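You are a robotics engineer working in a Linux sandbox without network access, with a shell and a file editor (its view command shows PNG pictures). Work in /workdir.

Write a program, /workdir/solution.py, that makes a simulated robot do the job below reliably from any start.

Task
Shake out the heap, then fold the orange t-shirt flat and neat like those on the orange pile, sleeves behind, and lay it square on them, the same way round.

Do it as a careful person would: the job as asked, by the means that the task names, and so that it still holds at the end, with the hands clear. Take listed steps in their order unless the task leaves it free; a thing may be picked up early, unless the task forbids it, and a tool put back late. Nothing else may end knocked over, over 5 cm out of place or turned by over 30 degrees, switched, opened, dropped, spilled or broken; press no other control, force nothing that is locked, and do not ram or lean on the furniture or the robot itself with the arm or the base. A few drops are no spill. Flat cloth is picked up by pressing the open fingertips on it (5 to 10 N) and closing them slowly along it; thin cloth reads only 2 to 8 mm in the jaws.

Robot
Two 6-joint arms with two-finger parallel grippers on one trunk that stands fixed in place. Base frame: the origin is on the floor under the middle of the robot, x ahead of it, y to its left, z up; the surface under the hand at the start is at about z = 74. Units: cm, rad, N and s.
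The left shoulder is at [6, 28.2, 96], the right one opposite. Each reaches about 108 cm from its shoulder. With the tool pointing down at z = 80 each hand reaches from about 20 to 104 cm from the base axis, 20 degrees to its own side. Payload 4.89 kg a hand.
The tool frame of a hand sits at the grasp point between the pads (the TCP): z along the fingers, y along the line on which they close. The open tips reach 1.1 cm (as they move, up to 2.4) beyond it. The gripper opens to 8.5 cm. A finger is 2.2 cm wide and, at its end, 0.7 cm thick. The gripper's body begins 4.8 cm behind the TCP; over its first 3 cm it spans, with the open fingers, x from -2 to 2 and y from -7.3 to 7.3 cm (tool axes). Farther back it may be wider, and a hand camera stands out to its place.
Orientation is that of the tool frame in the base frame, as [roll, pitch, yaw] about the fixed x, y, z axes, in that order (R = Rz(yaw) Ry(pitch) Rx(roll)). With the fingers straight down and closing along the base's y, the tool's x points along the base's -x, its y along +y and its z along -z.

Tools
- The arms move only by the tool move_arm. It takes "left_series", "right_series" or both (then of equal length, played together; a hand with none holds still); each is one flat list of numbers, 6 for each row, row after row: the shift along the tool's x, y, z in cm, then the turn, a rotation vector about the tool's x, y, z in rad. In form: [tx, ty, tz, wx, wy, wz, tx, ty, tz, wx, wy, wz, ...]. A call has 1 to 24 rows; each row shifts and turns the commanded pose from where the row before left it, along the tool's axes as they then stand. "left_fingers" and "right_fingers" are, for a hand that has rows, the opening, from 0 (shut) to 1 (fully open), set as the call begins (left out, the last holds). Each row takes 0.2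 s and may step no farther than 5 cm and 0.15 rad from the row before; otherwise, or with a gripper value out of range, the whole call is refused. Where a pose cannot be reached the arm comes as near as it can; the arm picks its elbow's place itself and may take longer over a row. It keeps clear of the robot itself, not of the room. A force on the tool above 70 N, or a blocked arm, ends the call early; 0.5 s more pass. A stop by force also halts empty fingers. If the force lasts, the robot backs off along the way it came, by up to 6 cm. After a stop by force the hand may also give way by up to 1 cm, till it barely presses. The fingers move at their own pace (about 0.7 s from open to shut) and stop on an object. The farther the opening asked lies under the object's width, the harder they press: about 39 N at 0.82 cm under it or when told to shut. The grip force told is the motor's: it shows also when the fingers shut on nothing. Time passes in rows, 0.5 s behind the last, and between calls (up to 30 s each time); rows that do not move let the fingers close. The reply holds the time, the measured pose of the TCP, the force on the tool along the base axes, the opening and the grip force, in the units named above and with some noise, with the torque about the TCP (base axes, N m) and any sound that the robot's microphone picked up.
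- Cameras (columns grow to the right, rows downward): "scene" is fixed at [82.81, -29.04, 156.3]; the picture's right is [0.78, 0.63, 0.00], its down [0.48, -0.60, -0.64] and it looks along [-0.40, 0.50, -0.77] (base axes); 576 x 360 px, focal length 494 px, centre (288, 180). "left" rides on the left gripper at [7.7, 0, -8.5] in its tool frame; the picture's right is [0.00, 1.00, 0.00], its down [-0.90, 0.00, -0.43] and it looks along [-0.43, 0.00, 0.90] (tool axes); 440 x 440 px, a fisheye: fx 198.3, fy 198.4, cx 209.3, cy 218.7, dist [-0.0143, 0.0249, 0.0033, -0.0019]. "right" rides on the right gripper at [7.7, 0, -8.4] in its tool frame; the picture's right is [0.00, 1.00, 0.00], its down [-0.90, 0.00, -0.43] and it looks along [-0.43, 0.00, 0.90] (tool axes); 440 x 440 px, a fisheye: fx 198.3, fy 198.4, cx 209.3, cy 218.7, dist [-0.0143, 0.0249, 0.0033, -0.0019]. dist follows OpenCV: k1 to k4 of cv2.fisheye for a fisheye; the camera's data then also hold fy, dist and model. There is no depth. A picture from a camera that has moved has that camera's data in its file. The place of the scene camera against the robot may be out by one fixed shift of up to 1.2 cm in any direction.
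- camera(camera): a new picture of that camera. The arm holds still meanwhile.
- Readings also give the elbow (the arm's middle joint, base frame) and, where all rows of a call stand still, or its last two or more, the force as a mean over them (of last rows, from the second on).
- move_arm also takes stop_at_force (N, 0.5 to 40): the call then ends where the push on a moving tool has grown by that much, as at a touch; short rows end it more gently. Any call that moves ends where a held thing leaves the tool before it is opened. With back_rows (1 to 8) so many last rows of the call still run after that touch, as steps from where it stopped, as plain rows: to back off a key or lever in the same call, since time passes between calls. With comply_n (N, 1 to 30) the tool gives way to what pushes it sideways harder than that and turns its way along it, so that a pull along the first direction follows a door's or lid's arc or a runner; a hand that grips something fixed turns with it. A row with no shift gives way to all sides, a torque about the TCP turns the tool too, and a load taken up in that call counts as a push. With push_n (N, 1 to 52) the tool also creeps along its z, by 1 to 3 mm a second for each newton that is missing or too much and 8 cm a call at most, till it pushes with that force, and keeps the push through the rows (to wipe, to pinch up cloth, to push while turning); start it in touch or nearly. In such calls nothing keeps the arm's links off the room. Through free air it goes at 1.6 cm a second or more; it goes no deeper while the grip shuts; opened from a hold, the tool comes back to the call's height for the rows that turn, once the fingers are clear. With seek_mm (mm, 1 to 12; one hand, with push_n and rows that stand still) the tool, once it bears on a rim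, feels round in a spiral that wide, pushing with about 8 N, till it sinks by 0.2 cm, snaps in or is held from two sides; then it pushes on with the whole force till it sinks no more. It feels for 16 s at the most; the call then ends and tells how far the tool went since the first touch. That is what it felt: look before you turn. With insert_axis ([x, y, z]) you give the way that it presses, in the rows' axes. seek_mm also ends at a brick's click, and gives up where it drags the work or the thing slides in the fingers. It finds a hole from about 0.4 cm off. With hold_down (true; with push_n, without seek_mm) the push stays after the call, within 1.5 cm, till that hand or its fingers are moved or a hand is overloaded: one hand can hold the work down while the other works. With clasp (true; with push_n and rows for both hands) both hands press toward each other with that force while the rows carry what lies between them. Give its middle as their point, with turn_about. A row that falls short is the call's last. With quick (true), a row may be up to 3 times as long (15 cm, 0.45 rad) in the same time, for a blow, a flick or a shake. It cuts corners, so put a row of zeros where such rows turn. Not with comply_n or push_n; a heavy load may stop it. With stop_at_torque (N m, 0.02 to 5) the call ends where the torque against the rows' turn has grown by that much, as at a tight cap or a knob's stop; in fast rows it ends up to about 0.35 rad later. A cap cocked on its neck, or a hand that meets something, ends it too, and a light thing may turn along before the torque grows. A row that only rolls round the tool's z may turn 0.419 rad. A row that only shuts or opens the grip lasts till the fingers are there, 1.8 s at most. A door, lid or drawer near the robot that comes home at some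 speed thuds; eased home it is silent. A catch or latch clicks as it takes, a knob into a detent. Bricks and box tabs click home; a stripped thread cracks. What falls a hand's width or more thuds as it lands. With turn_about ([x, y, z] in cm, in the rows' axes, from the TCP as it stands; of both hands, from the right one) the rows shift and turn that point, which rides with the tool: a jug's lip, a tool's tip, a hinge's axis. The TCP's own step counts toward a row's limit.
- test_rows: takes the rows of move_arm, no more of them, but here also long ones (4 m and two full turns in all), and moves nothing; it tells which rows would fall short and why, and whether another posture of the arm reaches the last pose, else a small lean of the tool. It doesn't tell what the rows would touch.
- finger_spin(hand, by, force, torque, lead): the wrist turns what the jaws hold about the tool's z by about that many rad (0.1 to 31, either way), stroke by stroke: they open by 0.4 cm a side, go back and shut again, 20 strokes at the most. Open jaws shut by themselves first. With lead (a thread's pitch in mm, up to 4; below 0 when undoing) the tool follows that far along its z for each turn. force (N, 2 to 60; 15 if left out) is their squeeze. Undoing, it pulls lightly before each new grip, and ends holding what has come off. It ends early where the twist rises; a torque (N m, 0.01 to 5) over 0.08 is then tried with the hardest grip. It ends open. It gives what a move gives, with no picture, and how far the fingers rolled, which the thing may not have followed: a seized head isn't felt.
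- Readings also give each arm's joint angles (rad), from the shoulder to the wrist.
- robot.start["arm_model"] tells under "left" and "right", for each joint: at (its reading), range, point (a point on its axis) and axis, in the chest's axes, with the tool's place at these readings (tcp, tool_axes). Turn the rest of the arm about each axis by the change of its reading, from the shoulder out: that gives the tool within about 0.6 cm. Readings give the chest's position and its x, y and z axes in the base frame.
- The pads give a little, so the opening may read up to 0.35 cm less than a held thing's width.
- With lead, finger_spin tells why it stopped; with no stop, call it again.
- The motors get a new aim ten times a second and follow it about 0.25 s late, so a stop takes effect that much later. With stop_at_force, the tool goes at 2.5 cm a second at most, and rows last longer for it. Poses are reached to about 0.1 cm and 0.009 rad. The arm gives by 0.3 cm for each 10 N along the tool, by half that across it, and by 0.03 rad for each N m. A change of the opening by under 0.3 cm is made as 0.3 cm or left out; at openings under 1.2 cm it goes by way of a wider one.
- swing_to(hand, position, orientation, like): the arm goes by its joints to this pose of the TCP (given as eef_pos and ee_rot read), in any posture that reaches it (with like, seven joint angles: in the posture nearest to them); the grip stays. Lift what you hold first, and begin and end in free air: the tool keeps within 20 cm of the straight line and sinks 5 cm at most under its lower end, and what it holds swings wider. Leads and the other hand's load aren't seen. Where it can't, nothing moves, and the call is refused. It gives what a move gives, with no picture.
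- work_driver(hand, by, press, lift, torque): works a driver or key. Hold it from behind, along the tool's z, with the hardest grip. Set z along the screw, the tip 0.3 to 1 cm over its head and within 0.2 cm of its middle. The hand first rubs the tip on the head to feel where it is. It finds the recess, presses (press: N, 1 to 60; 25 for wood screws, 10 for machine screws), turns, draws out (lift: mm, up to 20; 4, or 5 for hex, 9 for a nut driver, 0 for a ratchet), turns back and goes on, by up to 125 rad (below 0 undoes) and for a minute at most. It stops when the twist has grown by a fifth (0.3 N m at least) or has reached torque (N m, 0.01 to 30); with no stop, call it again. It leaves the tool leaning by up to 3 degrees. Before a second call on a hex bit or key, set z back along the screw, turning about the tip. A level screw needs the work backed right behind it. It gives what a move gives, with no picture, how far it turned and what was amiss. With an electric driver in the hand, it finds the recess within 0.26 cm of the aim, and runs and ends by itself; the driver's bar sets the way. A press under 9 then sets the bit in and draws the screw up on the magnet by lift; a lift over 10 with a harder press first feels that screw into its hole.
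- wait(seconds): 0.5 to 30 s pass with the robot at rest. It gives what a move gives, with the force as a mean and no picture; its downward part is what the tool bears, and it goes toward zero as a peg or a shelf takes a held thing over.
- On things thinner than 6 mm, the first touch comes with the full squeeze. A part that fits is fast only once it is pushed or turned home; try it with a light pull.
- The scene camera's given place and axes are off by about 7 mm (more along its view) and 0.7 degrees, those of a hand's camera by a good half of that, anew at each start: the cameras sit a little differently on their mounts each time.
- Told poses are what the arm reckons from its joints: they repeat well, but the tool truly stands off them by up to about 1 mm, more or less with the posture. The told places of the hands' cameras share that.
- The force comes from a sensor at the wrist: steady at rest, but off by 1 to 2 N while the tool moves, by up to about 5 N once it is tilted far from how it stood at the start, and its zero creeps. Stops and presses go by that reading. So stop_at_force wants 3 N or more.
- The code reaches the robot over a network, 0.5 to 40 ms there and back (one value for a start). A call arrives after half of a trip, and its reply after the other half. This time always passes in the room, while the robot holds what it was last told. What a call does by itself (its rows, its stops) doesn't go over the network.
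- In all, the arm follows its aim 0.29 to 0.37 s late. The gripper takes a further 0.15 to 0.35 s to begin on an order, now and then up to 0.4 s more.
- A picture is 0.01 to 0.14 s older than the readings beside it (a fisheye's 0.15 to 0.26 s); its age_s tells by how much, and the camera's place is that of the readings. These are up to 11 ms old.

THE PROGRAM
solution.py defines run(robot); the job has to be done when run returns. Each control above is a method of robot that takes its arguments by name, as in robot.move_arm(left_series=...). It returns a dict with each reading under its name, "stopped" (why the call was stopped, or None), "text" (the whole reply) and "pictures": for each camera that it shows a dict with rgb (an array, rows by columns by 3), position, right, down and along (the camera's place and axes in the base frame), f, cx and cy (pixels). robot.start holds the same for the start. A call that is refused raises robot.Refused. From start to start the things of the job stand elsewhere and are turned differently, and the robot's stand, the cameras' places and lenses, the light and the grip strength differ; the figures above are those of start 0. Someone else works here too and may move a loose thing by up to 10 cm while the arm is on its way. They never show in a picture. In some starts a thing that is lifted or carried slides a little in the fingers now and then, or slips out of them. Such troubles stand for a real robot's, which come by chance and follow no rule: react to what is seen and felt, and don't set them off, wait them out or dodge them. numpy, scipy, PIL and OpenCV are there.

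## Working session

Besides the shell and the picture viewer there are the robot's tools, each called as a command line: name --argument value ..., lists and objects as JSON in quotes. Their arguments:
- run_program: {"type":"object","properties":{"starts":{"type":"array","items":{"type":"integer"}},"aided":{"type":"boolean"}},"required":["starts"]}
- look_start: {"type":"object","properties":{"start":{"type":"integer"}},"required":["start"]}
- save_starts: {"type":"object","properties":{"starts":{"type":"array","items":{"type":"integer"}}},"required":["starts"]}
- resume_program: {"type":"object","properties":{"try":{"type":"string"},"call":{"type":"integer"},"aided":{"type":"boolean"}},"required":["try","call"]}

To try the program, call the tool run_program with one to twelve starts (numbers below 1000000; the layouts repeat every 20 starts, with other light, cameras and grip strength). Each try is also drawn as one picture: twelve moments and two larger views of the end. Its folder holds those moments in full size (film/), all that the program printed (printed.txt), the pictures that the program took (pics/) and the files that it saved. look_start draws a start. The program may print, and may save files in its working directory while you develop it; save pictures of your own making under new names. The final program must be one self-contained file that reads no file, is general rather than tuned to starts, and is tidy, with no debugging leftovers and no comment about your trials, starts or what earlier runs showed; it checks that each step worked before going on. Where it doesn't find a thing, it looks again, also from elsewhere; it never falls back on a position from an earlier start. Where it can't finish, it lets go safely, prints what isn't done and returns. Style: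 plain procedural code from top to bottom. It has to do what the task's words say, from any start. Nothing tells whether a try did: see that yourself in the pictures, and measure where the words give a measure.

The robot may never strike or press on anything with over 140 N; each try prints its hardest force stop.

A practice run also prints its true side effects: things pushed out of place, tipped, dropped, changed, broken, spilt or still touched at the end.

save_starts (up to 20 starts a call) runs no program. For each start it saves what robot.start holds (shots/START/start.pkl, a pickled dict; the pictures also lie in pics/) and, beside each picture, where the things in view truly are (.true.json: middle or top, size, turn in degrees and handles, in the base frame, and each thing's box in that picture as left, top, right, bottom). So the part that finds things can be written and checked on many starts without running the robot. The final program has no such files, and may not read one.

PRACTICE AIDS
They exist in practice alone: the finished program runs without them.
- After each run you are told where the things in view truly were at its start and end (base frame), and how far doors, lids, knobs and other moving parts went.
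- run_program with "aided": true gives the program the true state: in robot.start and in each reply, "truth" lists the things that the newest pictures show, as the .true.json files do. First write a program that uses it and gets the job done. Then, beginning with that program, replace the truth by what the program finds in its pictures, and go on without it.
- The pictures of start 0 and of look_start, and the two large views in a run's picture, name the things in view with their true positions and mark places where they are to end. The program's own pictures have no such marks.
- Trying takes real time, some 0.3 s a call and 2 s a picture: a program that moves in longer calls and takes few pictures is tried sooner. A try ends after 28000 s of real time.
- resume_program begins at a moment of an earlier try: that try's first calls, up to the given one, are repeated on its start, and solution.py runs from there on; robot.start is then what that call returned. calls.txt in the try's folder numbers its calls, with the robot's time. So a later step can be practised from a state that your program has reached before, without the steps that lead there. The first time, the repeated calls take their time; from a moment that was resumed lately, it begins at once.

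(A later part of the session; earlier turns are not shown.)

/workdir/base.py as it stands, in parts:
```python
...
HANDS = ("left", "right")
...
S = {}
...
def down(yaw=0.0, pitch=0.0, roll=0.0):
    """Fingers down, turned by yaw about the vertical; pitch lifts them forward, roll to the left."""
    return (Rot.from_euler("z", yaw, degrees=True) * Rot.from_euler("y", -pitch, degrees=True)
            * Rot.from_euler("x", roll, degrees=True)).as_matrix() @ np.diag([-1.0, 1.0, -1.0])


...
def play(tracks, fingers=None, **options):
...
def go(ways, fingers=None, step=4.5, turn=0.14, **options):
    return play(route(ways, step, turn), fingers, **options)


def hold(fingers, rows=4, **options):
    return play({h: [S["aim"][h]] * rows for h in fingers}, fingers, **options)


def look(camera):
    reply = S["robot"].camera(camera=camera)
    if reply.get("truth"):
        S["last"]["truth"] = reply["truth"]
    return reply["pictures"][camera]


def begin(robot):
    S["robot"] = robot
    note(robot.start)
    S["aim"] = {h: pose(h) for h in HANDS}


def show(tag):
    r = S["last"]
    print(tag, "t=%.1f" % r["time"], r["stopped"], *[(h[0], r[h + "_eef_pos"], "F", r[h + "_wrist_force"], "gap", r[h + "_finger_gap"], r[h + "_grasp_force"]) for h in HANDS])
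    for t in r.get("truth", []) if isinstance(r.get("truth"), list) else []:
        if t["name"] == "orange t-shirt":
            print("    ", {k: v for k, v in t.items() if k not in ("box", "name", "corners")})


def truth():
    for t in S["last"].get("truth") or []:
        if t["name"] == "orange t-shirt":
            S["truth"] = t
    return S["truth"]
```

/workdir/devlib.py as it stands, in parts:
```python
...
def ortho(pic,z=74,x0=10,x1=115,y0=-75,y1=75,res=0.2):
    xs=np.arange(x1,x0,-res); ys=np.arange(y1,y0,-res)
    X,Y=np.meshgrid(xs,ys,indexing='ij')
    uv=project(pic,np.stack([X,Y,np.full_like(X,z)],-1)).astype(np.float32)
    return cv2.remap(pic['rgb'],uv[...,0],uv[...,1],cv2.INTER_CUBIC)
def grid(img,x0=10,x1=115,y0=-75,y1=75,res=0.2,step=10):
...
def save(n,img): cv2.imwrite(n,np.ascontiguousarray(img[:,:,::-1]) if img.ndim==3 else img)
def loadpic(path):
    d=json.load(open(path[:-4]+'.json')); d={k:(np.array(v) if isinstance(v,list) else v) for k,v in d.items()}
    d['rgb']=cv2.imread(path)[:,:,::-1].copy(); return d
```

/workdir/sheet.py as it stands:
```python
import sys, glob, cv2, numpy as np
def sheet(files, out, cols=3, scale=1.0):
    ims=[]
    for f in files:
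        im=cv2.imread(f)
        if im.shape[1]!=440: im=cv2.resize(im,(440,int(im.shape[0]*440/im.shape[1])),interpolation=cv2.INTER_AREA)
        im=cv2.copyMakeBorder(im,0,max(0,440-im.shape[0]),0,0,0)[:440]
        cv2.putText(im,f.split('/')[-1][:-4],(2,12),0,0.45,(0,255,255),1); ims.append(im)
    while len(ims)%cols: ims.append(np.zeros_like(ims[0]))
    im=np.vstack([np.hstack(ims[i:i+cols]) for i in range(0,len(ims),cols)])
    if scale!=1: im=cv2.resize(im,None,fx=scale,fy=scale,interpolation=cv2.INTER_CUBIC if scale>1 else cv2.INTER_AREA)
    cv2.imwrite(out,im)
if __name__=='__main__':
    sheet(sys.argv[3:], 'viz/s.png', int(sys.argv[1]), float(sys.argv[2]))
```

```bash
cd /workdir; which gcc cc g++ clang tcc; python3 -c "import numba" ; python3 - <<'EOF'
s=open('base.py').read()
a=s.index('def show'); b=s.index('def truth')
s=s[:a]+'''def show(tag, full=False):
    r = S["last"]
    print(tag, "t=%.1f" % r["time"], r["stopped"] or "", *["%s %s F%s gap %.2f" % (h[0], r[h + "_eef_pos"], r[h + "_wrist_force"], r[h + "_finger_gap"]) for h in HANDS])
    for t in r.get("truth") or []:
        if t["name"] == "orange t-shirt" and full:
            print("    ", t["own_corners"], "neck", t["neck"], "open", t["lies_open"], "top", t["top_z"])


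'''+s[b:]
open('base.py','w').write(s)
EOF
cat > e3.py <<'EOF'

def run(robot):
    begin(robot)
    L, R = down(-90, 45), down(90, 45)
    go({"left": [((72, 23, 110), None), ((70, 23, 101), None), ((40, 23, 80), down(-90, 30))],
        "right": [((72, -19, 110), None), ((70, -19, 101), None), ((40, -19, 80), down(90, 30))]})
    show("laid", True)
    hold({"left": 0.5, "right": 0.5}, 1)
    go({"left": [((40, 26, 90), None), ((55, 25, 112), down())], "right": [((40, -22, 90), None), ((55, -15, 112), down())]})
    look("left"); look("right")
    show("seen", True)
    c = np.array(truth()["own_corners"])[:2]
    c = c[np.argsort(-c[:, 1])]
    l, r = c[0] + (-1.5, -1.5, 0), c[1] + (-1.5, 1.5, 0)
    go({"left": [((l[0], l[1], 82), down(90 - 180)), ((l[0], l[1], 77.2), None)], "right": [((r[0], r[1], 82), down(90)), ((r[0], r[1], 77.2), None)]}, {"left": 0.5, "right": 0.5})
    show("above")
    for z in (76.8, 76.5, 76.2):
        go({"left": [((l[0], l[1], z), None)], "right": [((r[0], r[1], z), None)]})
        show("z")
        if S["last"]["left_wrist_force"][2] > 4:
            break
    hold({"left": 0, "right": 0}, 1)
    show("shut")
    look("left"); look("right")
    go({"left": [((l[0], l[1], 84), None), ((50, 21, 132), down(-90, 40))], "right": [((r[0], r[1], 84), None), ((50, -9, 132), down(90, 40))]})
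    show("up", True)
    look("scene")
EOF
cat base.py e3.py > solution.py
```

```text
which: no gcc in (/usr/local/sbin:/usr/local/bin:/usr/sbin:/usr/bin:/sbin:/bin)
which: no cc in (/usr/local/sbin:/usr/local/bin:/usr/sbin:/usr/bin:/sbin:/bin)
which: no g++ in (/usr/local/sbin:/usr/local/bin:/usr/sbin:/usr/bin:/sbin:/bin)
which: no clang in (/usr/local/sbin:/usr/local/bin:/usr/sbin:/usr/bin:/sbin:/bin)
which: no tcc in (/usr/local/sbin:/usr/local/bin:/usr/sbin:/usr/bin:/sbin:/bin)
Traceback (most recent call last):
  File "<string>", line 1, in <module>
    import numba
ModuleNotFoundError: No module named 'numba'
```

resume_program --try "003_start0" --call 11 --aided true

```text
start 0: the program ran to its end; ended at 45 s after 13 calls; force stops 0; side effects: te shirt is still touched; picture: runs/004_start0/film.png
truly, at the start (base frame, cm): orange t-shirt middle [54.8, 1.5, 77.6], its own corners (two of the hem, then the upper outer ends) [[48.8, 1.3, 74.4], [54.5, 1.8, 74.3], [58.2, -7.8, 74.3], [50.5, 8.6, 74.3]], the middle of its top edge [63.2, 0.1, 74.4], 19% lying open; clamp board middle [58.5, -33.5, 76.9], turned -90.0 degrees; blue clamp bar middle [74.7, -33.5, 74.7], turned -90.0 degrees; black knob nut middle [63.0, -52.7, 74.8], turned 90.0 degrees; yellow napkin middle [57.4, 45.8, 76.1], its own corners [[53.3, 51.2, 74.0], [49.5, 39.9, 75.0], [55.0, 38.0, 74.1], [69.3, 56.1, 74.1]], 26% lying open; round blue block middle [55.0, -53.5, 74.8], turned 90.0 degrees; black knob nut middle [69.5, -52.7, 74.8], turned 90.0 degrees; shallow wooden tray middle [89.2, -34.4, 76.2], turned -94.0 degrees; folded orange t-shirt middle [85.9, 42.6, 77.1], turned -90.0 degrees
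truly, at the end (base frame, cm): orange t-shirt middle [48.7, 5.7, 110.2], its own corners (two of the hem, then the upper outer ends) [[50.0, 21.0, 130.2], [50.1, -8.5, 130.5], [49.6, -11.6, 97.6], [43.3, 17.3, 99.8]], the middle of its top edge [46.6, 6.1, 91.6], 19% lying open
laid t=25.4  l [40.05, 23.19, 79.95] F[0.5, -1.9, 0.2] gap 0.55 r [39.94, -19.25, 79.98] F[-0.7, 0.8, 0.9] gap 0.18
     [[63.5, 19.8, 74.9], [62.9, -10.6, 74.9], [39.6, -18.2, 76.1], [40.6, 22.2, 75.4]] neck [48.1, 4.0, 74.9] open 0.57 top 80.1
seen t=30.6  l [55.08, 25.12, 111.88] F[-0.3, 0.3, -0.2] gap 4.25 r [55.05, -15.16, 111.91] F[-0.3, 0.8, 0.5] gap 4.22
     [[63.7, 20.0, 74.9], [62.2, -10.5, 74.9], [39.2, -17.2, 75.0], [40.6, 22.6, 74.9]] neck [48.1, 4.6, 74.8] open 0.63 top 78.0
above t=34.2  l [62.23, 18.76, 77.1] F[-0.2, 0.0, 0.7] gap 4.25 r [60.67, -9.29, 77.13] F[-0.4, 0.3, 0.8] gap 4.22
z t=35.1  l [62.27, 18.76, 76.7] F[0.1, 0.2, 0.9] gap 4.25 r [60.68, -9.31, 76.71] F[-0.7, 0.3, 0.7] gap 4.22
z t=36.0  l [62.26, 18.75, 76.61] F[-0.1, 0.3, 4.9] gap 4.29 r [60.67, -9.3, 76.6] F[-0.9, 0.0, 4.8] gap 4.22
shut t=41.7  l [62.26, 18.75, 76.81] F[-1.5, 0.0, 9.4] gap 0.30 r [60.72, -9.2, 76.79] F[-2.7, -0.1, 10.2] gap 0.70
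up t=45.3  l [50.08, 21.13, 131.93] F[0.0, -1.3, -0.3] gap 0.22 r [50.06, -9.01, 131.93] F[-0.3, 0.5, 0.0] gap 0.30
     [[50.1, 21.0, 130.2], [50.1, -8.5, 130.5], [49.7, -11.6, 97.6], [43.3, 17.4, 99.7]] neck [46.8, 6.1, 91.6] open 0.18 top 132.3
```

```bash
cd /workdir; ls runs; cat runs/003_start0/calls.txt
```

```text
002_start0
003_start0
003_start10
004_start0
1 3.7 s move_arm
2 5.6 s move_arm
3 8.3 s move_arm
4 8.4 s camera
5 10.3 s move_arm
6 10.3 s camera
7 14.0 s move_arm
8 15.9 s move_arm
9 17.8 s move_arm
10 17.8 s camera
11 21.3 s move_arm
12 21.3 s camera
13 21.4 s camera
14 22.3 s move_arm
15 22.3 s camera
16 22.3 s camera
```

View /workdir/runs/004_start0/film.png

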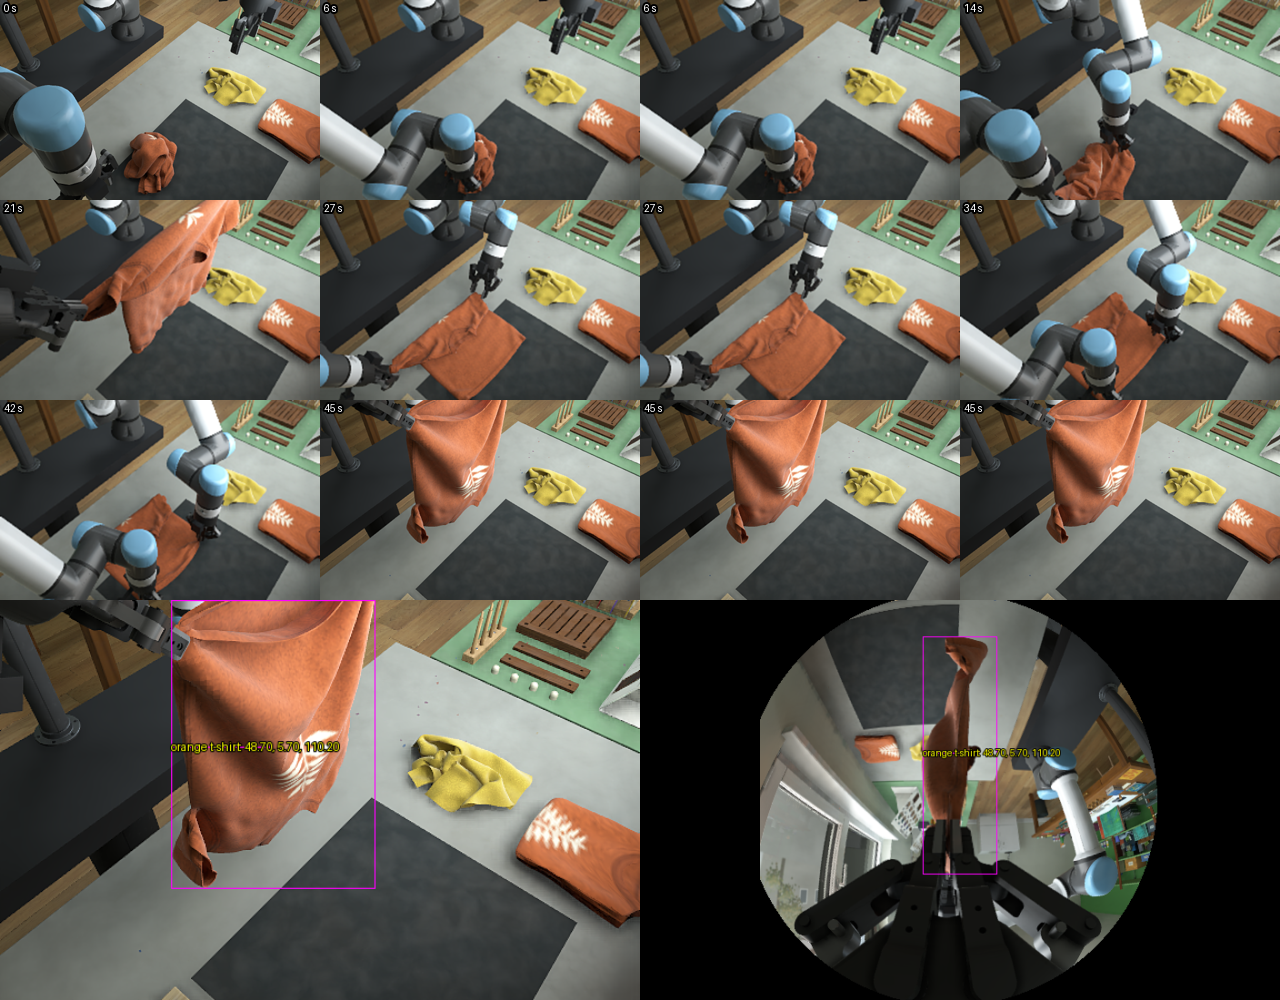

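```bash
cd /workdir; cat runs/004_start0/calls.txt | tail -14; ls runs/004_start0/pics | grep png; python3 sheet.py 2 1.4 $(ls runs/004_start0/pics/*.png | grep -v scene | tail -4)
```

```text
11 21.3 s move_arm
12 25.4 s move_arm
13 26.9 s move_arm
14 30.6 s move_arm
15 30.6 s camera
16 30.7 s camera
17 34.2 s move_arm
18 35.1 s move_arm
19 36.0 s move_arm
20 41.7 s move_arm
21 41.7 s camera
22 41.8 s camera
23 45.3 s move_arm
24 45.3 s camera
020_left.png
021_right.png
028_left.png
029_right.png
031_scene.png
```

View /workdir/viz/s.png

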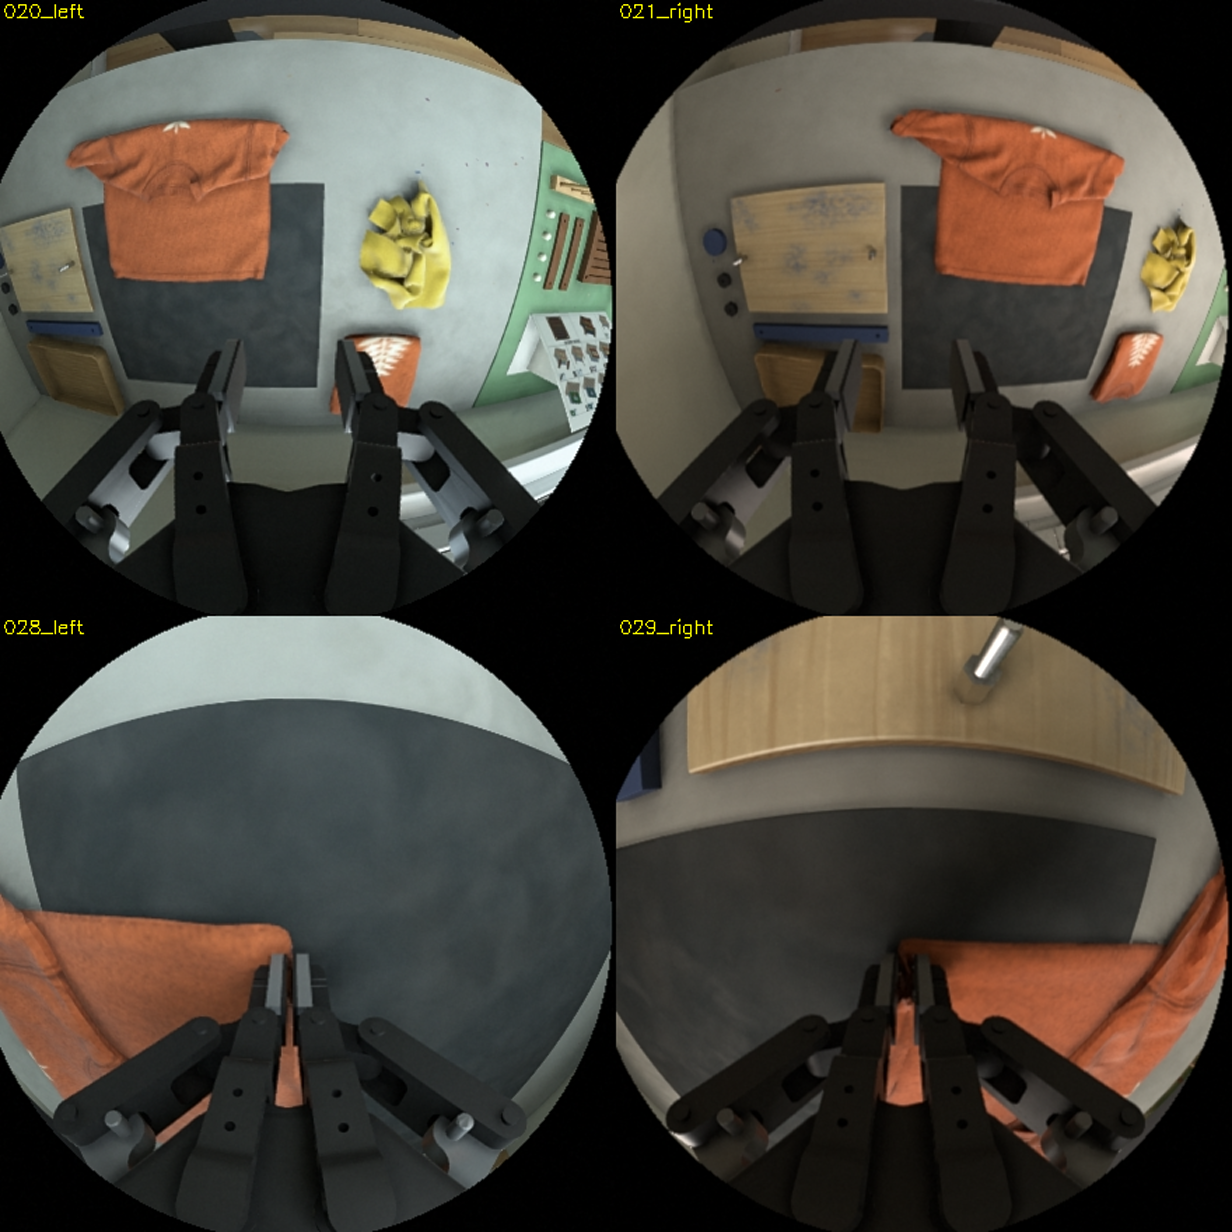

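```bash
cd /workdir; cat > e4.py <<'EOF'

def pair(c, half, z, lean=40, **kw):
    return go({"left": [((c[0], c[1] + half, z), down(-90, lean))], "right": [((c[0], c[1] - half, z), down(90, lean))]}, **kw)


def run(robot):
    begin(robot)
    pair((42, 6), 15.6, 130)
    show("taut", True)
    def at(x, z, h=15.4, lean=40):
        return (np.array([x, 6 + h, z]), down(-90, lean)), (np.array([x, 6 - h, z]), down(90, lean))
    seq = [at(42, 138), at(42, 138), at(42, 126), at(42, 126), at(42, 138), at(42, 138), at(42, 126), at(42, 126)]
    play({"left": [s[0] for s in seq], "right": [s[1] for s in seq]}, quick=True)
    show("shaken", True)
    look("scene")
    seq = [at(34, 117), at(38, 110), at(76, 78.5, lean=20)]
    go({"left": [s[0] for s in seq], "right": [s[1] for s in seq]})
    show("laid", True)
    hold({"left": 0.4, "right": 0.4}, 1)
    show("open")
    go({"left": [((77, 23, 86), None), ((62, 20, 112), down())], "right": [((77, -11, 86), None), ((62, -12, 112), down())]}, {"left": 1, "right": 1})
    look("left"); look("right"); look("scene")
    show("seen", True)
EOF
cat base.py e4.py > solution.py
```

```text
(no output)
```

resume_program --try "004_start0" --call 24 --aided true

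```text
start 0: the program ran to its end; ended at 58 s after 9 calls; force stops 0; side effects: none; picture: runs/005_start0/film.png
truly, at the start (base frame, cm): orange t-shirt middle [54.8, 1.5, 77.6], its own corners (two of the hem, then the upper outer ends) [[48.8, 1.3, 74.4], [54.5, 1.8, 74.3], [58.2, -7.8, 74.3], [50.5, 8.6, 74.3]], the middle of its top edge [63.2, 0.1, 74.4], 19% lying open; clamp board middle [58.5, -33.5, 76.9], turned -90.0 degrees; blue clamp bar middle [74.7, -33.5, 74.7], turned -90.0 degrees; black knob nut middle [63.0, -52.7, 74.8], turned 90.0 degrees; yellow napkin middle [57.4, 45.8, 76.1], its own corners [[53.3, 51.2, 74.0], [49.5, 39.9, 75.0], [55.0, 38.0, 74.1], [69.3, 56.1, 74.1]], 26% lying open; round blue block middle [55.0, -53.5, 74.8], turned 90.0 degrees; black knob nut middle [69.5, -52.7, 74.8], turned 90.0 degrees; shallow wooden tray middle [89.2, -34.4, 76.2], turned -94.0 degrees; folded orange t-shirt middle [85.9, 42.6, 77.1], turned -90.0 degrees
truly, at the end (base frame, cm): orange t-shirt middle [56.2, 5.7, 74.7], its own corners (two of the hem, then the upper outer ends) [[78.1, 21.9, 75.2], [78.7, -9.5, 74.6], [46.5, -12.8, 74.1], [45.0, 19.0, 77.3]], the middle of its top edge [37.0, 5.4, 74.2], 89% lying open; clamp board middle [58.5, -33.5, 76.9], turned -90.0 degrees; yellow napkin middle [57.4, 45.8, 76.1], its own corners [[53.3, 51.2, 74.0], [49.5, 39.9, 75.0], [55.0, 38.0, 74.1], [69.3, 56.1, 74.1]], 26% lying open
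taut t=46.6  l [41.96, 21.56, 130.04] F[-0.3, -1.7, 0.4] gap 0.22 r [41.99, -9.61, 129.91] F[-1.1, 0.5, 1.0] gap 0.30
     [[42.0, 21.5, 128.3], [42.0, -9.1, 128.5], [38.1, -11.7, 95.8], [31.5, 17.9, 98.8]] neck [35.7, 5.8, 90.1] open 0.25 top 130.4
shaken t=48.9  l [42.01, 21.4, 126.06] F[-0.4, -1.8, 0.1] gap 0.22 r [42.03, -9.39, 126.01] F[-0.9, 0.7, 0.3] gap 0.30
     [[42.0, 21.3, 124.3], [42.1, -8.9, 124.6], [43.9, -11.4, 91.5], [36.4, 18.8, 93.3]] neck [41.5, 5.7, 85.6] open 0.16 top 126.4
laid t=53.0  l [76.03, 21.17, 78.58] F[-0.6, -0.7, 0.5] gap 0.22 r [76.12, -9.07, 78.55] F[-1.0, -0.3, 1.0] gap 0.30
     [[76.0, 21.7, 77.0], [76.2, -9.0, 77.1], [46.5, -12.8, 74.1], [44.9, 19.0, 77.3]] neck [37.0, 5.3, 74.2] open 0.87 top 78.5
open t=54.5  l [76.06, 21.16, 78.59] F[-0.6, -0.2, 0.8] gap 3.44 r [76.14, -9.11, 78.53] F[-0.9, 0.0, 1.4] gap 3.37
seen t=58.0  l [62.0, 19.91, 112.04] F[0.1, 0.0, -0.2] gap 8.51 r [62.06, -11.86, 111.96] F[0.9, 0.0, 0.7] gap 8.51
     [[78.1, 21.9, 75.2], [78.7, -9.5, 74.6], [46.5, -12.8, 74.1], [45.0, 19.0, 77.3]] neck [37.0, 5.4, 74.2] open 0.89 top 78.5
```

```bash
cd /workdir; cat runs/005_start0/calls.txt | tail -12; python3 sheet.py 2 1.4 $(ls runs/005_start0/pics/*.png | tail -4)
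```

```text
22 41.8 s camera
23 45.3 s move_arm
24 45.3 s camera
25 46.6 s move_arm
26 48.9 s move_arm
27 48.9 s camera
28 53.0 s move_arm
29 54.5 s move_arm
30 58.0 s move_arm
31 58.1 s camera
32 58.1 s camera
33 58.1 s camera
```

View /workdir/viz/s.png

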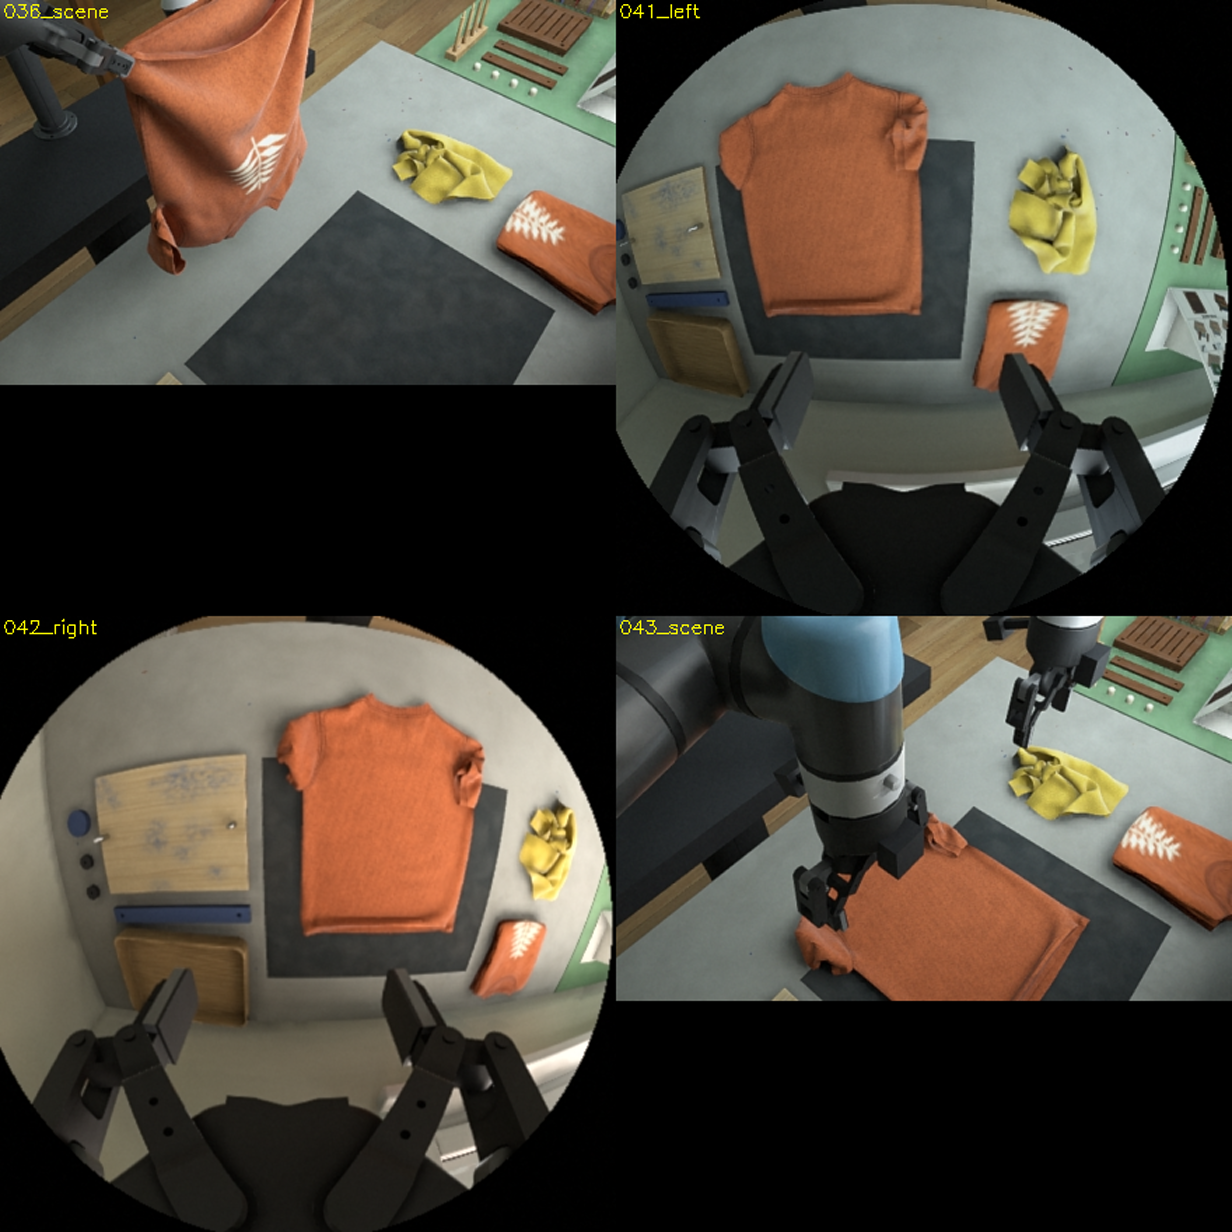

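```bash
cd /workdir; cat > ov.py <<'EOF'
import sys
from devlib import *
# usage: ov.py x0 x1 y0 y1 res z cols files...
x0,x1,y0,y1,res,z=map(float,sys.argv[1:7]); cols=int(sys.argv[7])
ims=[]
for f in sys.argv[8:]:
    im=grid(ortho(loadpic(f),z,x0,x1,y0,y1,res),x0,x1,y0,y1,res,5 if res<0.11 else 10)
    cv2.putText(im,'/'.join(f.split('/')[1::2])[:-4],(40,im.shape[0]-6),0,0.45,(0,255,255),1); ims.append(im)
while len(ims)%cols: ims.append(np.zeros_like(ims[0]))
save('viz/o.png',np.vstack([np.hstack(ims[i:i+cols]) for i in range(0,len(ims),cols)]))
EOF
python3 ov.py 28 85 -20 32 0.08 74.6 2 runs/005_start0/pics/041_left.png runs/005_start0/pics/042_right.png
```

```text
(no output)
```

View /workdir/viz/o.png

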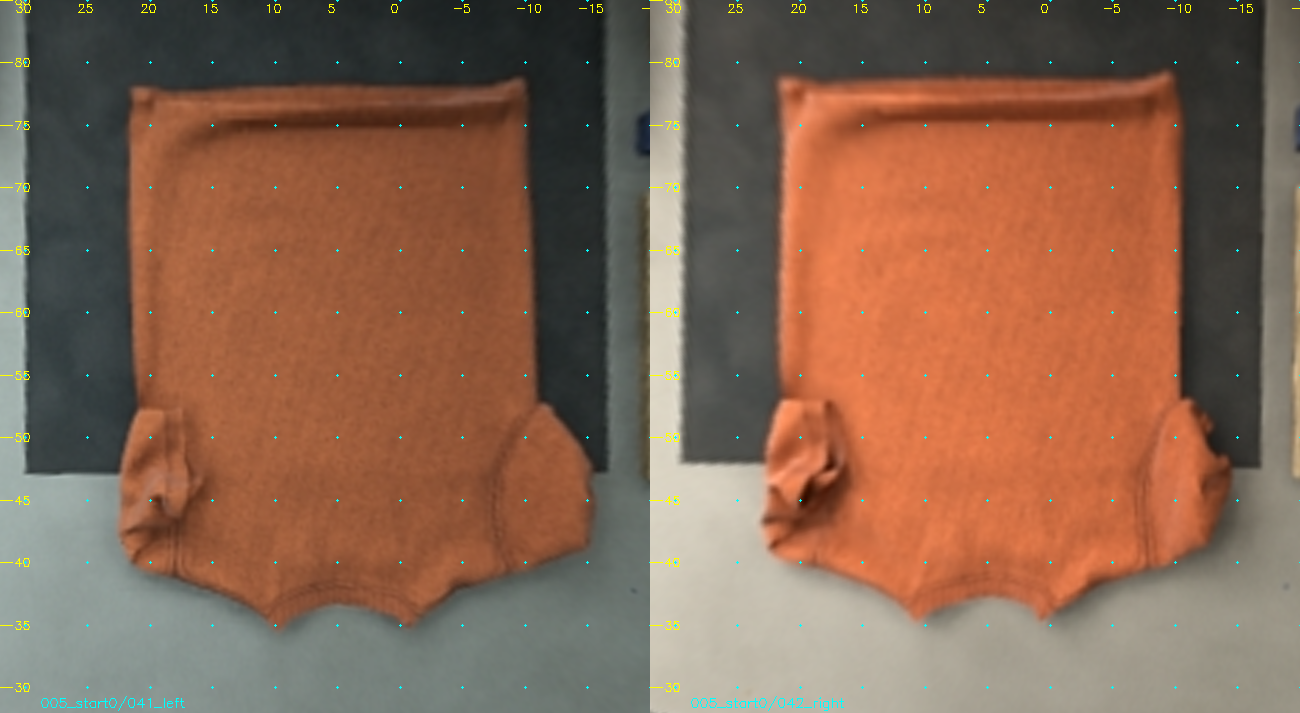

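```bash
cd /workdir; cat > e5.py <<'EOF'

def side(sign, far, near, a, b, line_y):
    """sign=+1: left side."""
    pts = {far: np.array(a, float), near: np.array(b, float)}
    go({h: [((p[0], p[1], 84), down()), ((p[0], p[1], 77.2), None)] for h, p in pts.items()}, {h: 0.45 for h in pts})
    go({h: [((p[0], p[1], 76.55), None)] for h, p in pts.items()})
    show("down")
    if sign > 0:
        hold({h: 0 for h in pts}, 1, push_n=6)
    else:
        go({h: [((p[0], p[1], 76.75), None)] for h, p in pts.items()}, {h: 0 for h in pts}, step=0.04)
    show("shut")
    tracks = {}
    for h, p in pts.items():
        r = abs(p[1] - line_y)
        tr = []
        for t in np.linspace(0, 1, 10)[1:]:
            ang = np.pi * t
            lean = 30 * t
            R = down(0, 0, sign * lean)
            tip = np.array([p[0], line_y + sign * (r - 0.8) * np.cos(ang) + sign * 0.8 * (1 - t), 74.5 + 0.75 * r * np.sin(ang) + 1.6 * t])
            tr.append((tip - 2.3 * R[:, 2], R))
        tracks[h] = tr
    play(tracks)
    show("over", True)
    look("scene")
    hold({h: 0.3 for h in pts}, 1)
    go({h: [(S["aim"][h][0] + (0, -sign * 2.5, 6), None)] for h in pts})
    show("free")


def run(robot):
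    begin(robot)
    go({"left": [((76, 21, 95), down())], "right": [((45, 5, 95), down())]})
    side(1, "left", "right", (76.5, 20.7), (46, 21.5), 14.6)
    go({"left": [((70, 30, 100), down()), ((45, 12, 100), None)], "right": [((50, -12, 100), down()), ((74, -15, 100), None)]})
    look("left"); look("right")
    side(-1, "right", "left", (77, -9.4), (46, -13.8), -3.4)
    go({"left": [((45, 15, 100), down()), ((58, 20, 108), None)], "right": [((74, -10, 100), down()), ((58, -12, 108), None)]}, {"left": 1, "right": 1})
    look("left"); look("right"); look("scene")
    show("seen", True)
EOF
cat base.py e5.py > solution.py
```

```text
(no output)
```

resume_program --try "005_start0" --call 33 --aided true

```text
start 0: the program ran to its end; ended at 87 s after 22 calls; force stops 0; side effects: none; picture: runs/006_start0/film.png
truly, at the start (base frame, cm): orange t-shirt middle [54.8, 1.5, 77.6], its own corners (two of the hem, then the upper outer ends) [[48.8, 1.3, 74.4], [54.5, 1.8, 74.3], [58.2, -7.8, 74.3], [50.5, 8.6, 74.3]], the middle of its top edge [63.2, 0.1, 74.4], 19% lying open; clamp board middle [58.5, -33.5, 76.9], turned -90.0 degrees; blue clamp bar middle [74.7, -33.5, 74.7], turned -90.0 degrees; black knob nut middle [63.0, -52.7, 74.8], turned 90.0 degrees; yellow napkin middle [57.4, 45.8, 76.1], its own corners [[53.3, 51.2, 74.0], [49.5, 39.9, 75.0], [55.0, 38.0, 74.1], [69.3, 56.1, 74.1]], 26% lying open; round blue block middle [55.0, -53.5, 74.8], turned 90.0 degrees; black knob nut middle [69.5, -52.7, 74.8], turned 90.0 degrees; shallow wooden tray middle [89.2, -34.4, 76.2], turned -94.0 degrees; folded orange t-shirt middle [85.9, 42.6, 77.1], turned -90.0 degrees
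truly, at the end (base frame, cm): orange t-shirt middle [56.3, 5.4, 75.0], its own corners (two of the hem, then the upper outer ends) [[78.5, 5.7, 75.9], [75.5, -10.2, 75.9], [46.8, 5.0, 76.5], [45.1, 7.9, 75.2]], the middle of its top edge [37.5, 6.5, 74.2], 54% lying open; clamp board middle [58.5, -33.5, 76.9], turned -90.0 degrees; blue clamp bar middle [74.7, -33.5, 74.7], turned -90.0 degrees; yellow napkin middle [57.4, 45.8, 76.1], its own corners [[53.3, 51.2, 74.0], [49.5, 39.9, 75.0], [55.0, 38.0, 74.1], [69.3, 56.1, 74.1]], 26% lying open
down t=63.3  l [76.38, 20.76, 76.67] F[0.0, 0.2, 3.0] gap 3.85 r [45.9, 21.48, 76.83] F[-1.2, 0.2, 5.8] gap 3.89
shut t=64.8  l [76.39, 20.73, 76.82] F[0.3, -1.2, 4.7] gap 0.30 r [45.98, 21.47, 76.98] F[-0.5, -0.1, 5.9] gap 0.41
over t=67.3  l [76.48, 8.18, 77.85] F[0.4, 0.7, 0.6] gap 0.30 r [45.94, 7.33, 77.87] F[-1.6, 0.3, 1.4] gap 0.41
     [[78.7, 9.0, 76.5], [78.7, -8.3, 74.6], [46.5, -12.8, 74.1], [44.8, 8.4, 75.0]] neck [37.2, 6.6, 74.2] open 0.68 top 78.3
free t=69.9  l [76.48, 5.7, 83.8] F[0.5, 0.4, 0.1] gap 2.55 r [45.93, 4.85, 83.78] F[-1.1, -0.5, 0.4] gap 2.59
down t=77.0  l [45.93, -13.76, 76.6] F[-0.5, 0.0, 4.2] gap 3.89 r [77.02, -9.27, 76.62] F[-2.9, 0.2, 9.8] gap 3.85
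shut t=79.5  l [45.9, -13.67, 76.76] F[0.1, 0.8, 3.3] gap 0.22 r [77.07, -9.26, 76.79] F[-0.5, 0.9, 7.4] gap 0.00
over t=82.0  l [45.93, 7.45, 78.0] F[0.2, -1.3, 0.8] gap 0.22 r [76.95, 3.04, 77.77] F[1.4, 1.6, 1.1] gap 0.00
     [[78.4, 5.5, 75.8], [75.6, -9.8, 76.4], [46.5, 5.4, 76.0], [45.2, 7.6, 74.7]] neck [37.5, 6.4, 74.2] open 0.53 top 78.1
free t=84.6  l [45.97, 9.94, 83.94] F[0.0, -0.8, 0.0] gap 2.52 r [76.85, 4.37, 81.2] F[0.9, 1.7, 1.1] gap 2.59
seen t=87.3  l [58.17, 19.97, 107.83] F[-0.4, -0.3, -0.2] gap 8.51 r [57.82, -13.21, 104.98] F[0.3, 0.7, 0.8] gap 8.51
     [[78.5, 5.7, 75.9], [75.5, -10.2, 75.9], [46.8, 5.0, 76.5], [45.1, 7.9, 75.2]] neck [37.5, 6.5, 74.2] open 0.54 top 77.9
```

```bash
cd /workdir; cat runs/006_start0/calls.txt | tail -24 | tr '\n' ';'; python3 sheet.py 3 1.1 $(ls runs/006_start0/pics/*.png | tail -7 | head -6)
```

```text
32 58.1 s camera;33 58.1 s camera;34 60.2 s move_arm;35 62.4 s move_arm;36 63.3 s move_arm;37 64.8 s move_arm;38 67.3 s move_arm;39 67.3 s camera;40 68.8 s move_arm;41 69.9 s move_arm;42 73.5 s move_arm;43 73.6 s camera;44 73.6 s camera;45 76.1 s move_arm;46 77.0 s move_arm;47 79.5 s move_arm;48 82.0 s move_arm;49 82.0 s camera;50 83.3 s move_arm;51 84.6 s move_arm;52 87.3 s move_arm;53 87.3 s camera;54 87.4 s camera;55 87.4 s camera;
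```

View /workdir/viz/s.png

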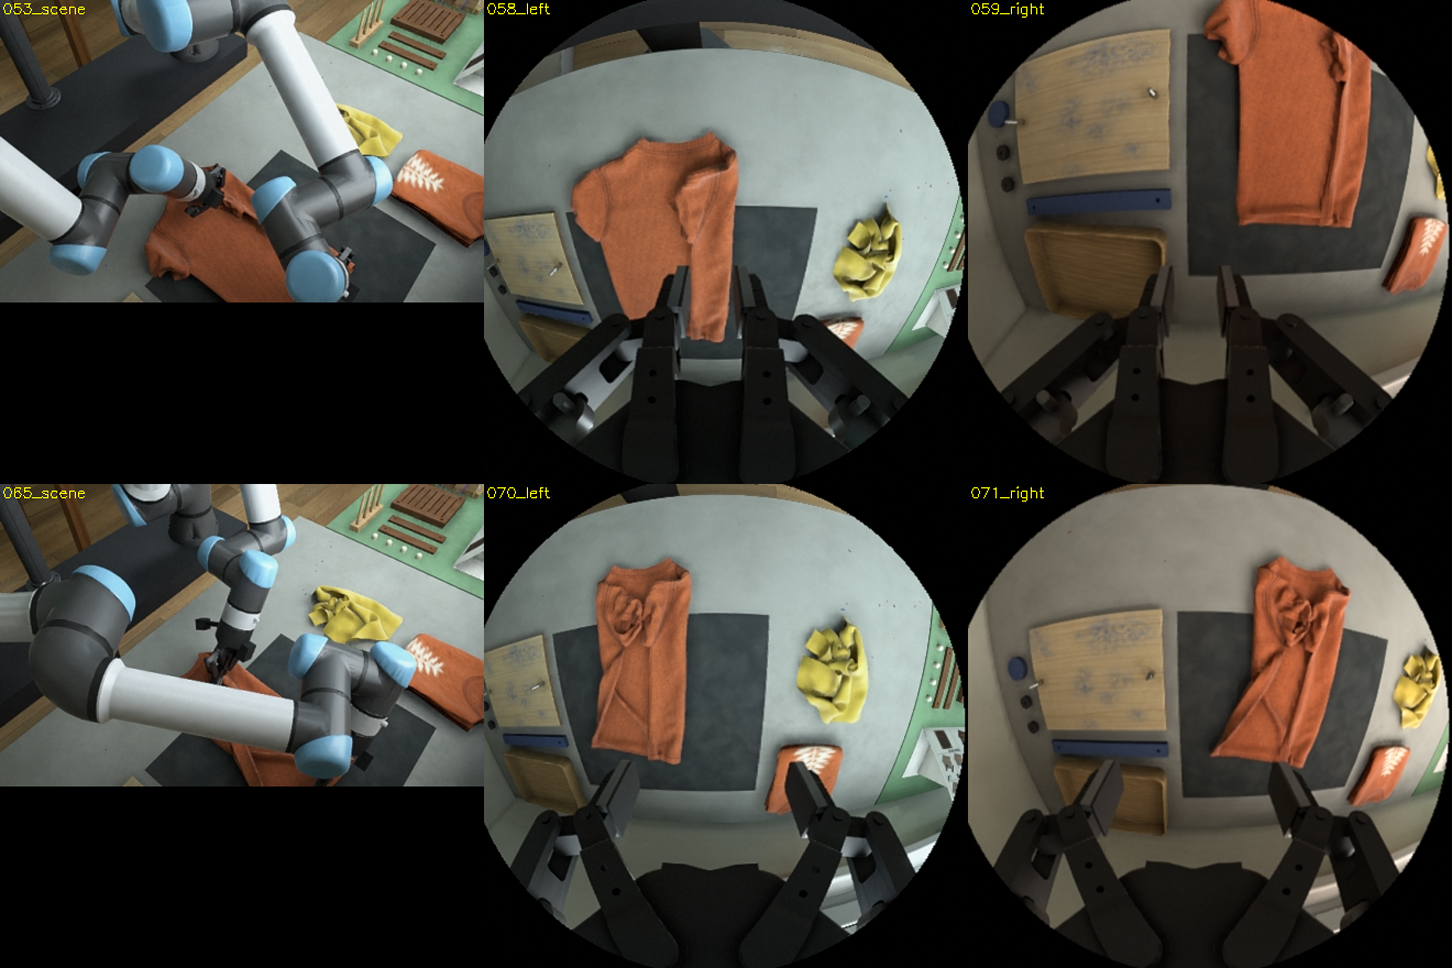

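```bash
cd /workdir; python3 ov.py 28 85 -15 25 0.08 75.3 3 runs/006_start0/pics/058_left.png runs/006_start0/pics/070_left.png runs/006_start0/pics/071_right.png
```

```text
(no output)
```

View /workdir/viz/o.png

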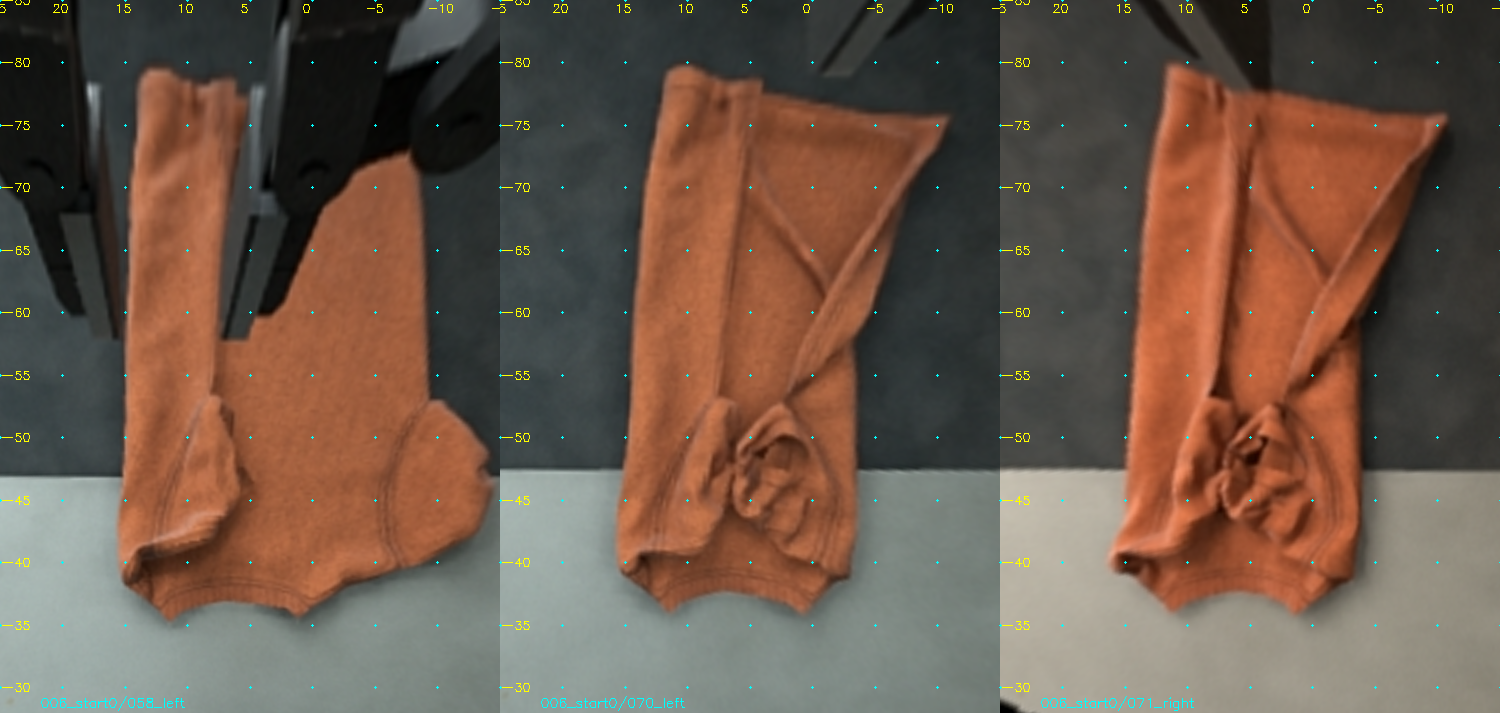

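```bash
cd /workdir; cat >> base.py <<'EOF'


def project(pic, points):
    d = np.asarray(points, float) - pic["position"]
    x, y, z = d @ pic["right"], d @ pic["down"], d @ pic["along"]
    r = np.hypot(x, y) + 1e-9
    t = np.arctan2(r, z)
    k, t2 = pic["dist"], t * t
    bent = np.where(t < 1.3, t * (1 + t2 * (k[0] + t2 * (k[1] + t2 * (k[2] + t2 * k[3])))), 9.0) / r
    return np.stack([pic["cx"] + pic["f"] * bent * x, pic["cy"] + pic["fy"] * bent * y], -1)


def cloth_points(pic, z, box, res=0.25):
    X, Y = np.meshgrid(np.arange(box[0], box[1], res), np.arange(box[2], box[3], res), indexing="ij")
    uv = project(pic, np.stack([X, Y, np.full_like(X, z)], -1)).astype(np.float32)
    im = cv2.remap(pic["rgb"], uv[..., 0], uv[..., 1], cv2.INTER_LINEAR).astype(float)
    m = ((im[..., 0] > 1.45 * im[..., 1]) & (im[..., 0] > 40)).astype(np.uint8)
    n, lab, st, _ = cv2.connectedComponentsWithStats(m)
    m = lab == 1 + np.argmax(st[1:, 4])
    return np.stack([X[m], Y[m]], -1)
EOF
cat > e6.py <<'EOF'

def side(sign, far, near, a, b, line_y):
    pts = {far: np.array(a, float), near: np.array(b, float)}
    go({h: [((p[0], p[1], 84), down()), ((p[0], p[1], 77.6), None), ((p[0], p[1], 76.6), None)] for h, p in pts.items()}, {h: 0.5 for h in pts})
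    hold({h: 0 for h in pts}, 1, push_n=6)
    show("shut")
    tracks = {}
    for h, p in pts.items():
        r = abs(p[1] - line_y)
        tr = []
        for t in np.linspace(0, 1, 10)[1:]:
            ang = np.pi * t
            lean = 30 * t
            R = down(0, 0, sign * lean)
            tip = np.array([p[0], line_y + sign * (r - 0.8) * np.cos(ang) + sign * 0.8 * (1 - t), 74.5 + 0.7 * r * np.sin(ang) + 1.6 * t])
            tr.append((tip - 2.3 * R[:, 2], R))
        tracks[h] = tr
    play(tracks)
    hold({h: 0.3 for h in pts}, 1)
    go({h: [(S["aim"][h][0] + (0, -sign * 2, 6), None)] for h in pts})
    show("free")


def run(robot):
    begin(robot)
    side(-1, "right", "left", (76.3, -7.6), (46, -13.0), -2.6)
    go({"left": [((45, 22, 95), down()), ((60, 10, 106), None)], "right": [((72, -15, 90), down()), ((65, -25, 100), down(90, 25))]}, {"left": 1, "right": 1})
    P = cloth_points(look("left"), 75.3, (25, 90, -18, 28))
    x1 = np.percentile(P[:, 0], 99.3)
    Q = P[P[:, 0] > x1 - 3]
    y0, y1 = np.percentile(Q[:, 1], [2, 98])
    x0 = P[:, 0].min()
    Q = P[(P[:, 0] > x0 + 4) & (P[:, 0] < x0 + 8)]
    ym = np.mean(np.percentile(Q[:, 1], [2, 98]))
    print(x0, x1, y0, y1, ym)
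    R = {"left": down(-90, 22), "right": down(90, 22)}
    ys = {"left": y1 - 2.8, "right": y0 + 2.8}
    def at(h, x, z, shift=0.0, lean=0.0):
        Q = Rot.from_euler("y", -lean, degrees=True).as_matrix() @ R[h]
        return np.array([x, ys[h] + shift, z]) - 2.3 * Q[:, 2], Q
    go({h: [at(h, x1 - 1.2, 84), at(h, x1 - 1.2, 76), at(h, x1 - 1.2, 74.9)] for h in HANDS}, {"left": 0.55, "right": 0.55})
    show("down")
    hold({h: 0 for h in HANDS}, 1, push_n=6)
    show("shut")
    fold = x0 + 22.3
    r = x1 - 1.5 - fold
    shift = ym - (y0 + y1) / 2
    play({h: [at(h, fold + (r - 1.0 * t) * np.cos(np.pi * t), 75 + 0.6 * r * np.sin(np.pi * t) + 3 * t, shift * t, 25 * t) for t in np.linspace(0, 1, 17)[1:]] for h in HANDS})
    show("over", True)
    look("scene")
    hold({h: 0.35 for h in HANDS}, 1)
    go({"left": [(S["aim"]["left"][0] + (-3, 1, 6), None), ((50, 10, 100), down())], "right": [(S["aim"]["right"][0] + (-3, -1, 6), None), ((50, -25, 100), down())]})
    hold({h: 1 for h in HANDS}, 1)
    look("left"); look("right"); look("scene")
    show("seen", True)
EOF
cat base.py e6.py > solution.py
```

```text
(no output)
```

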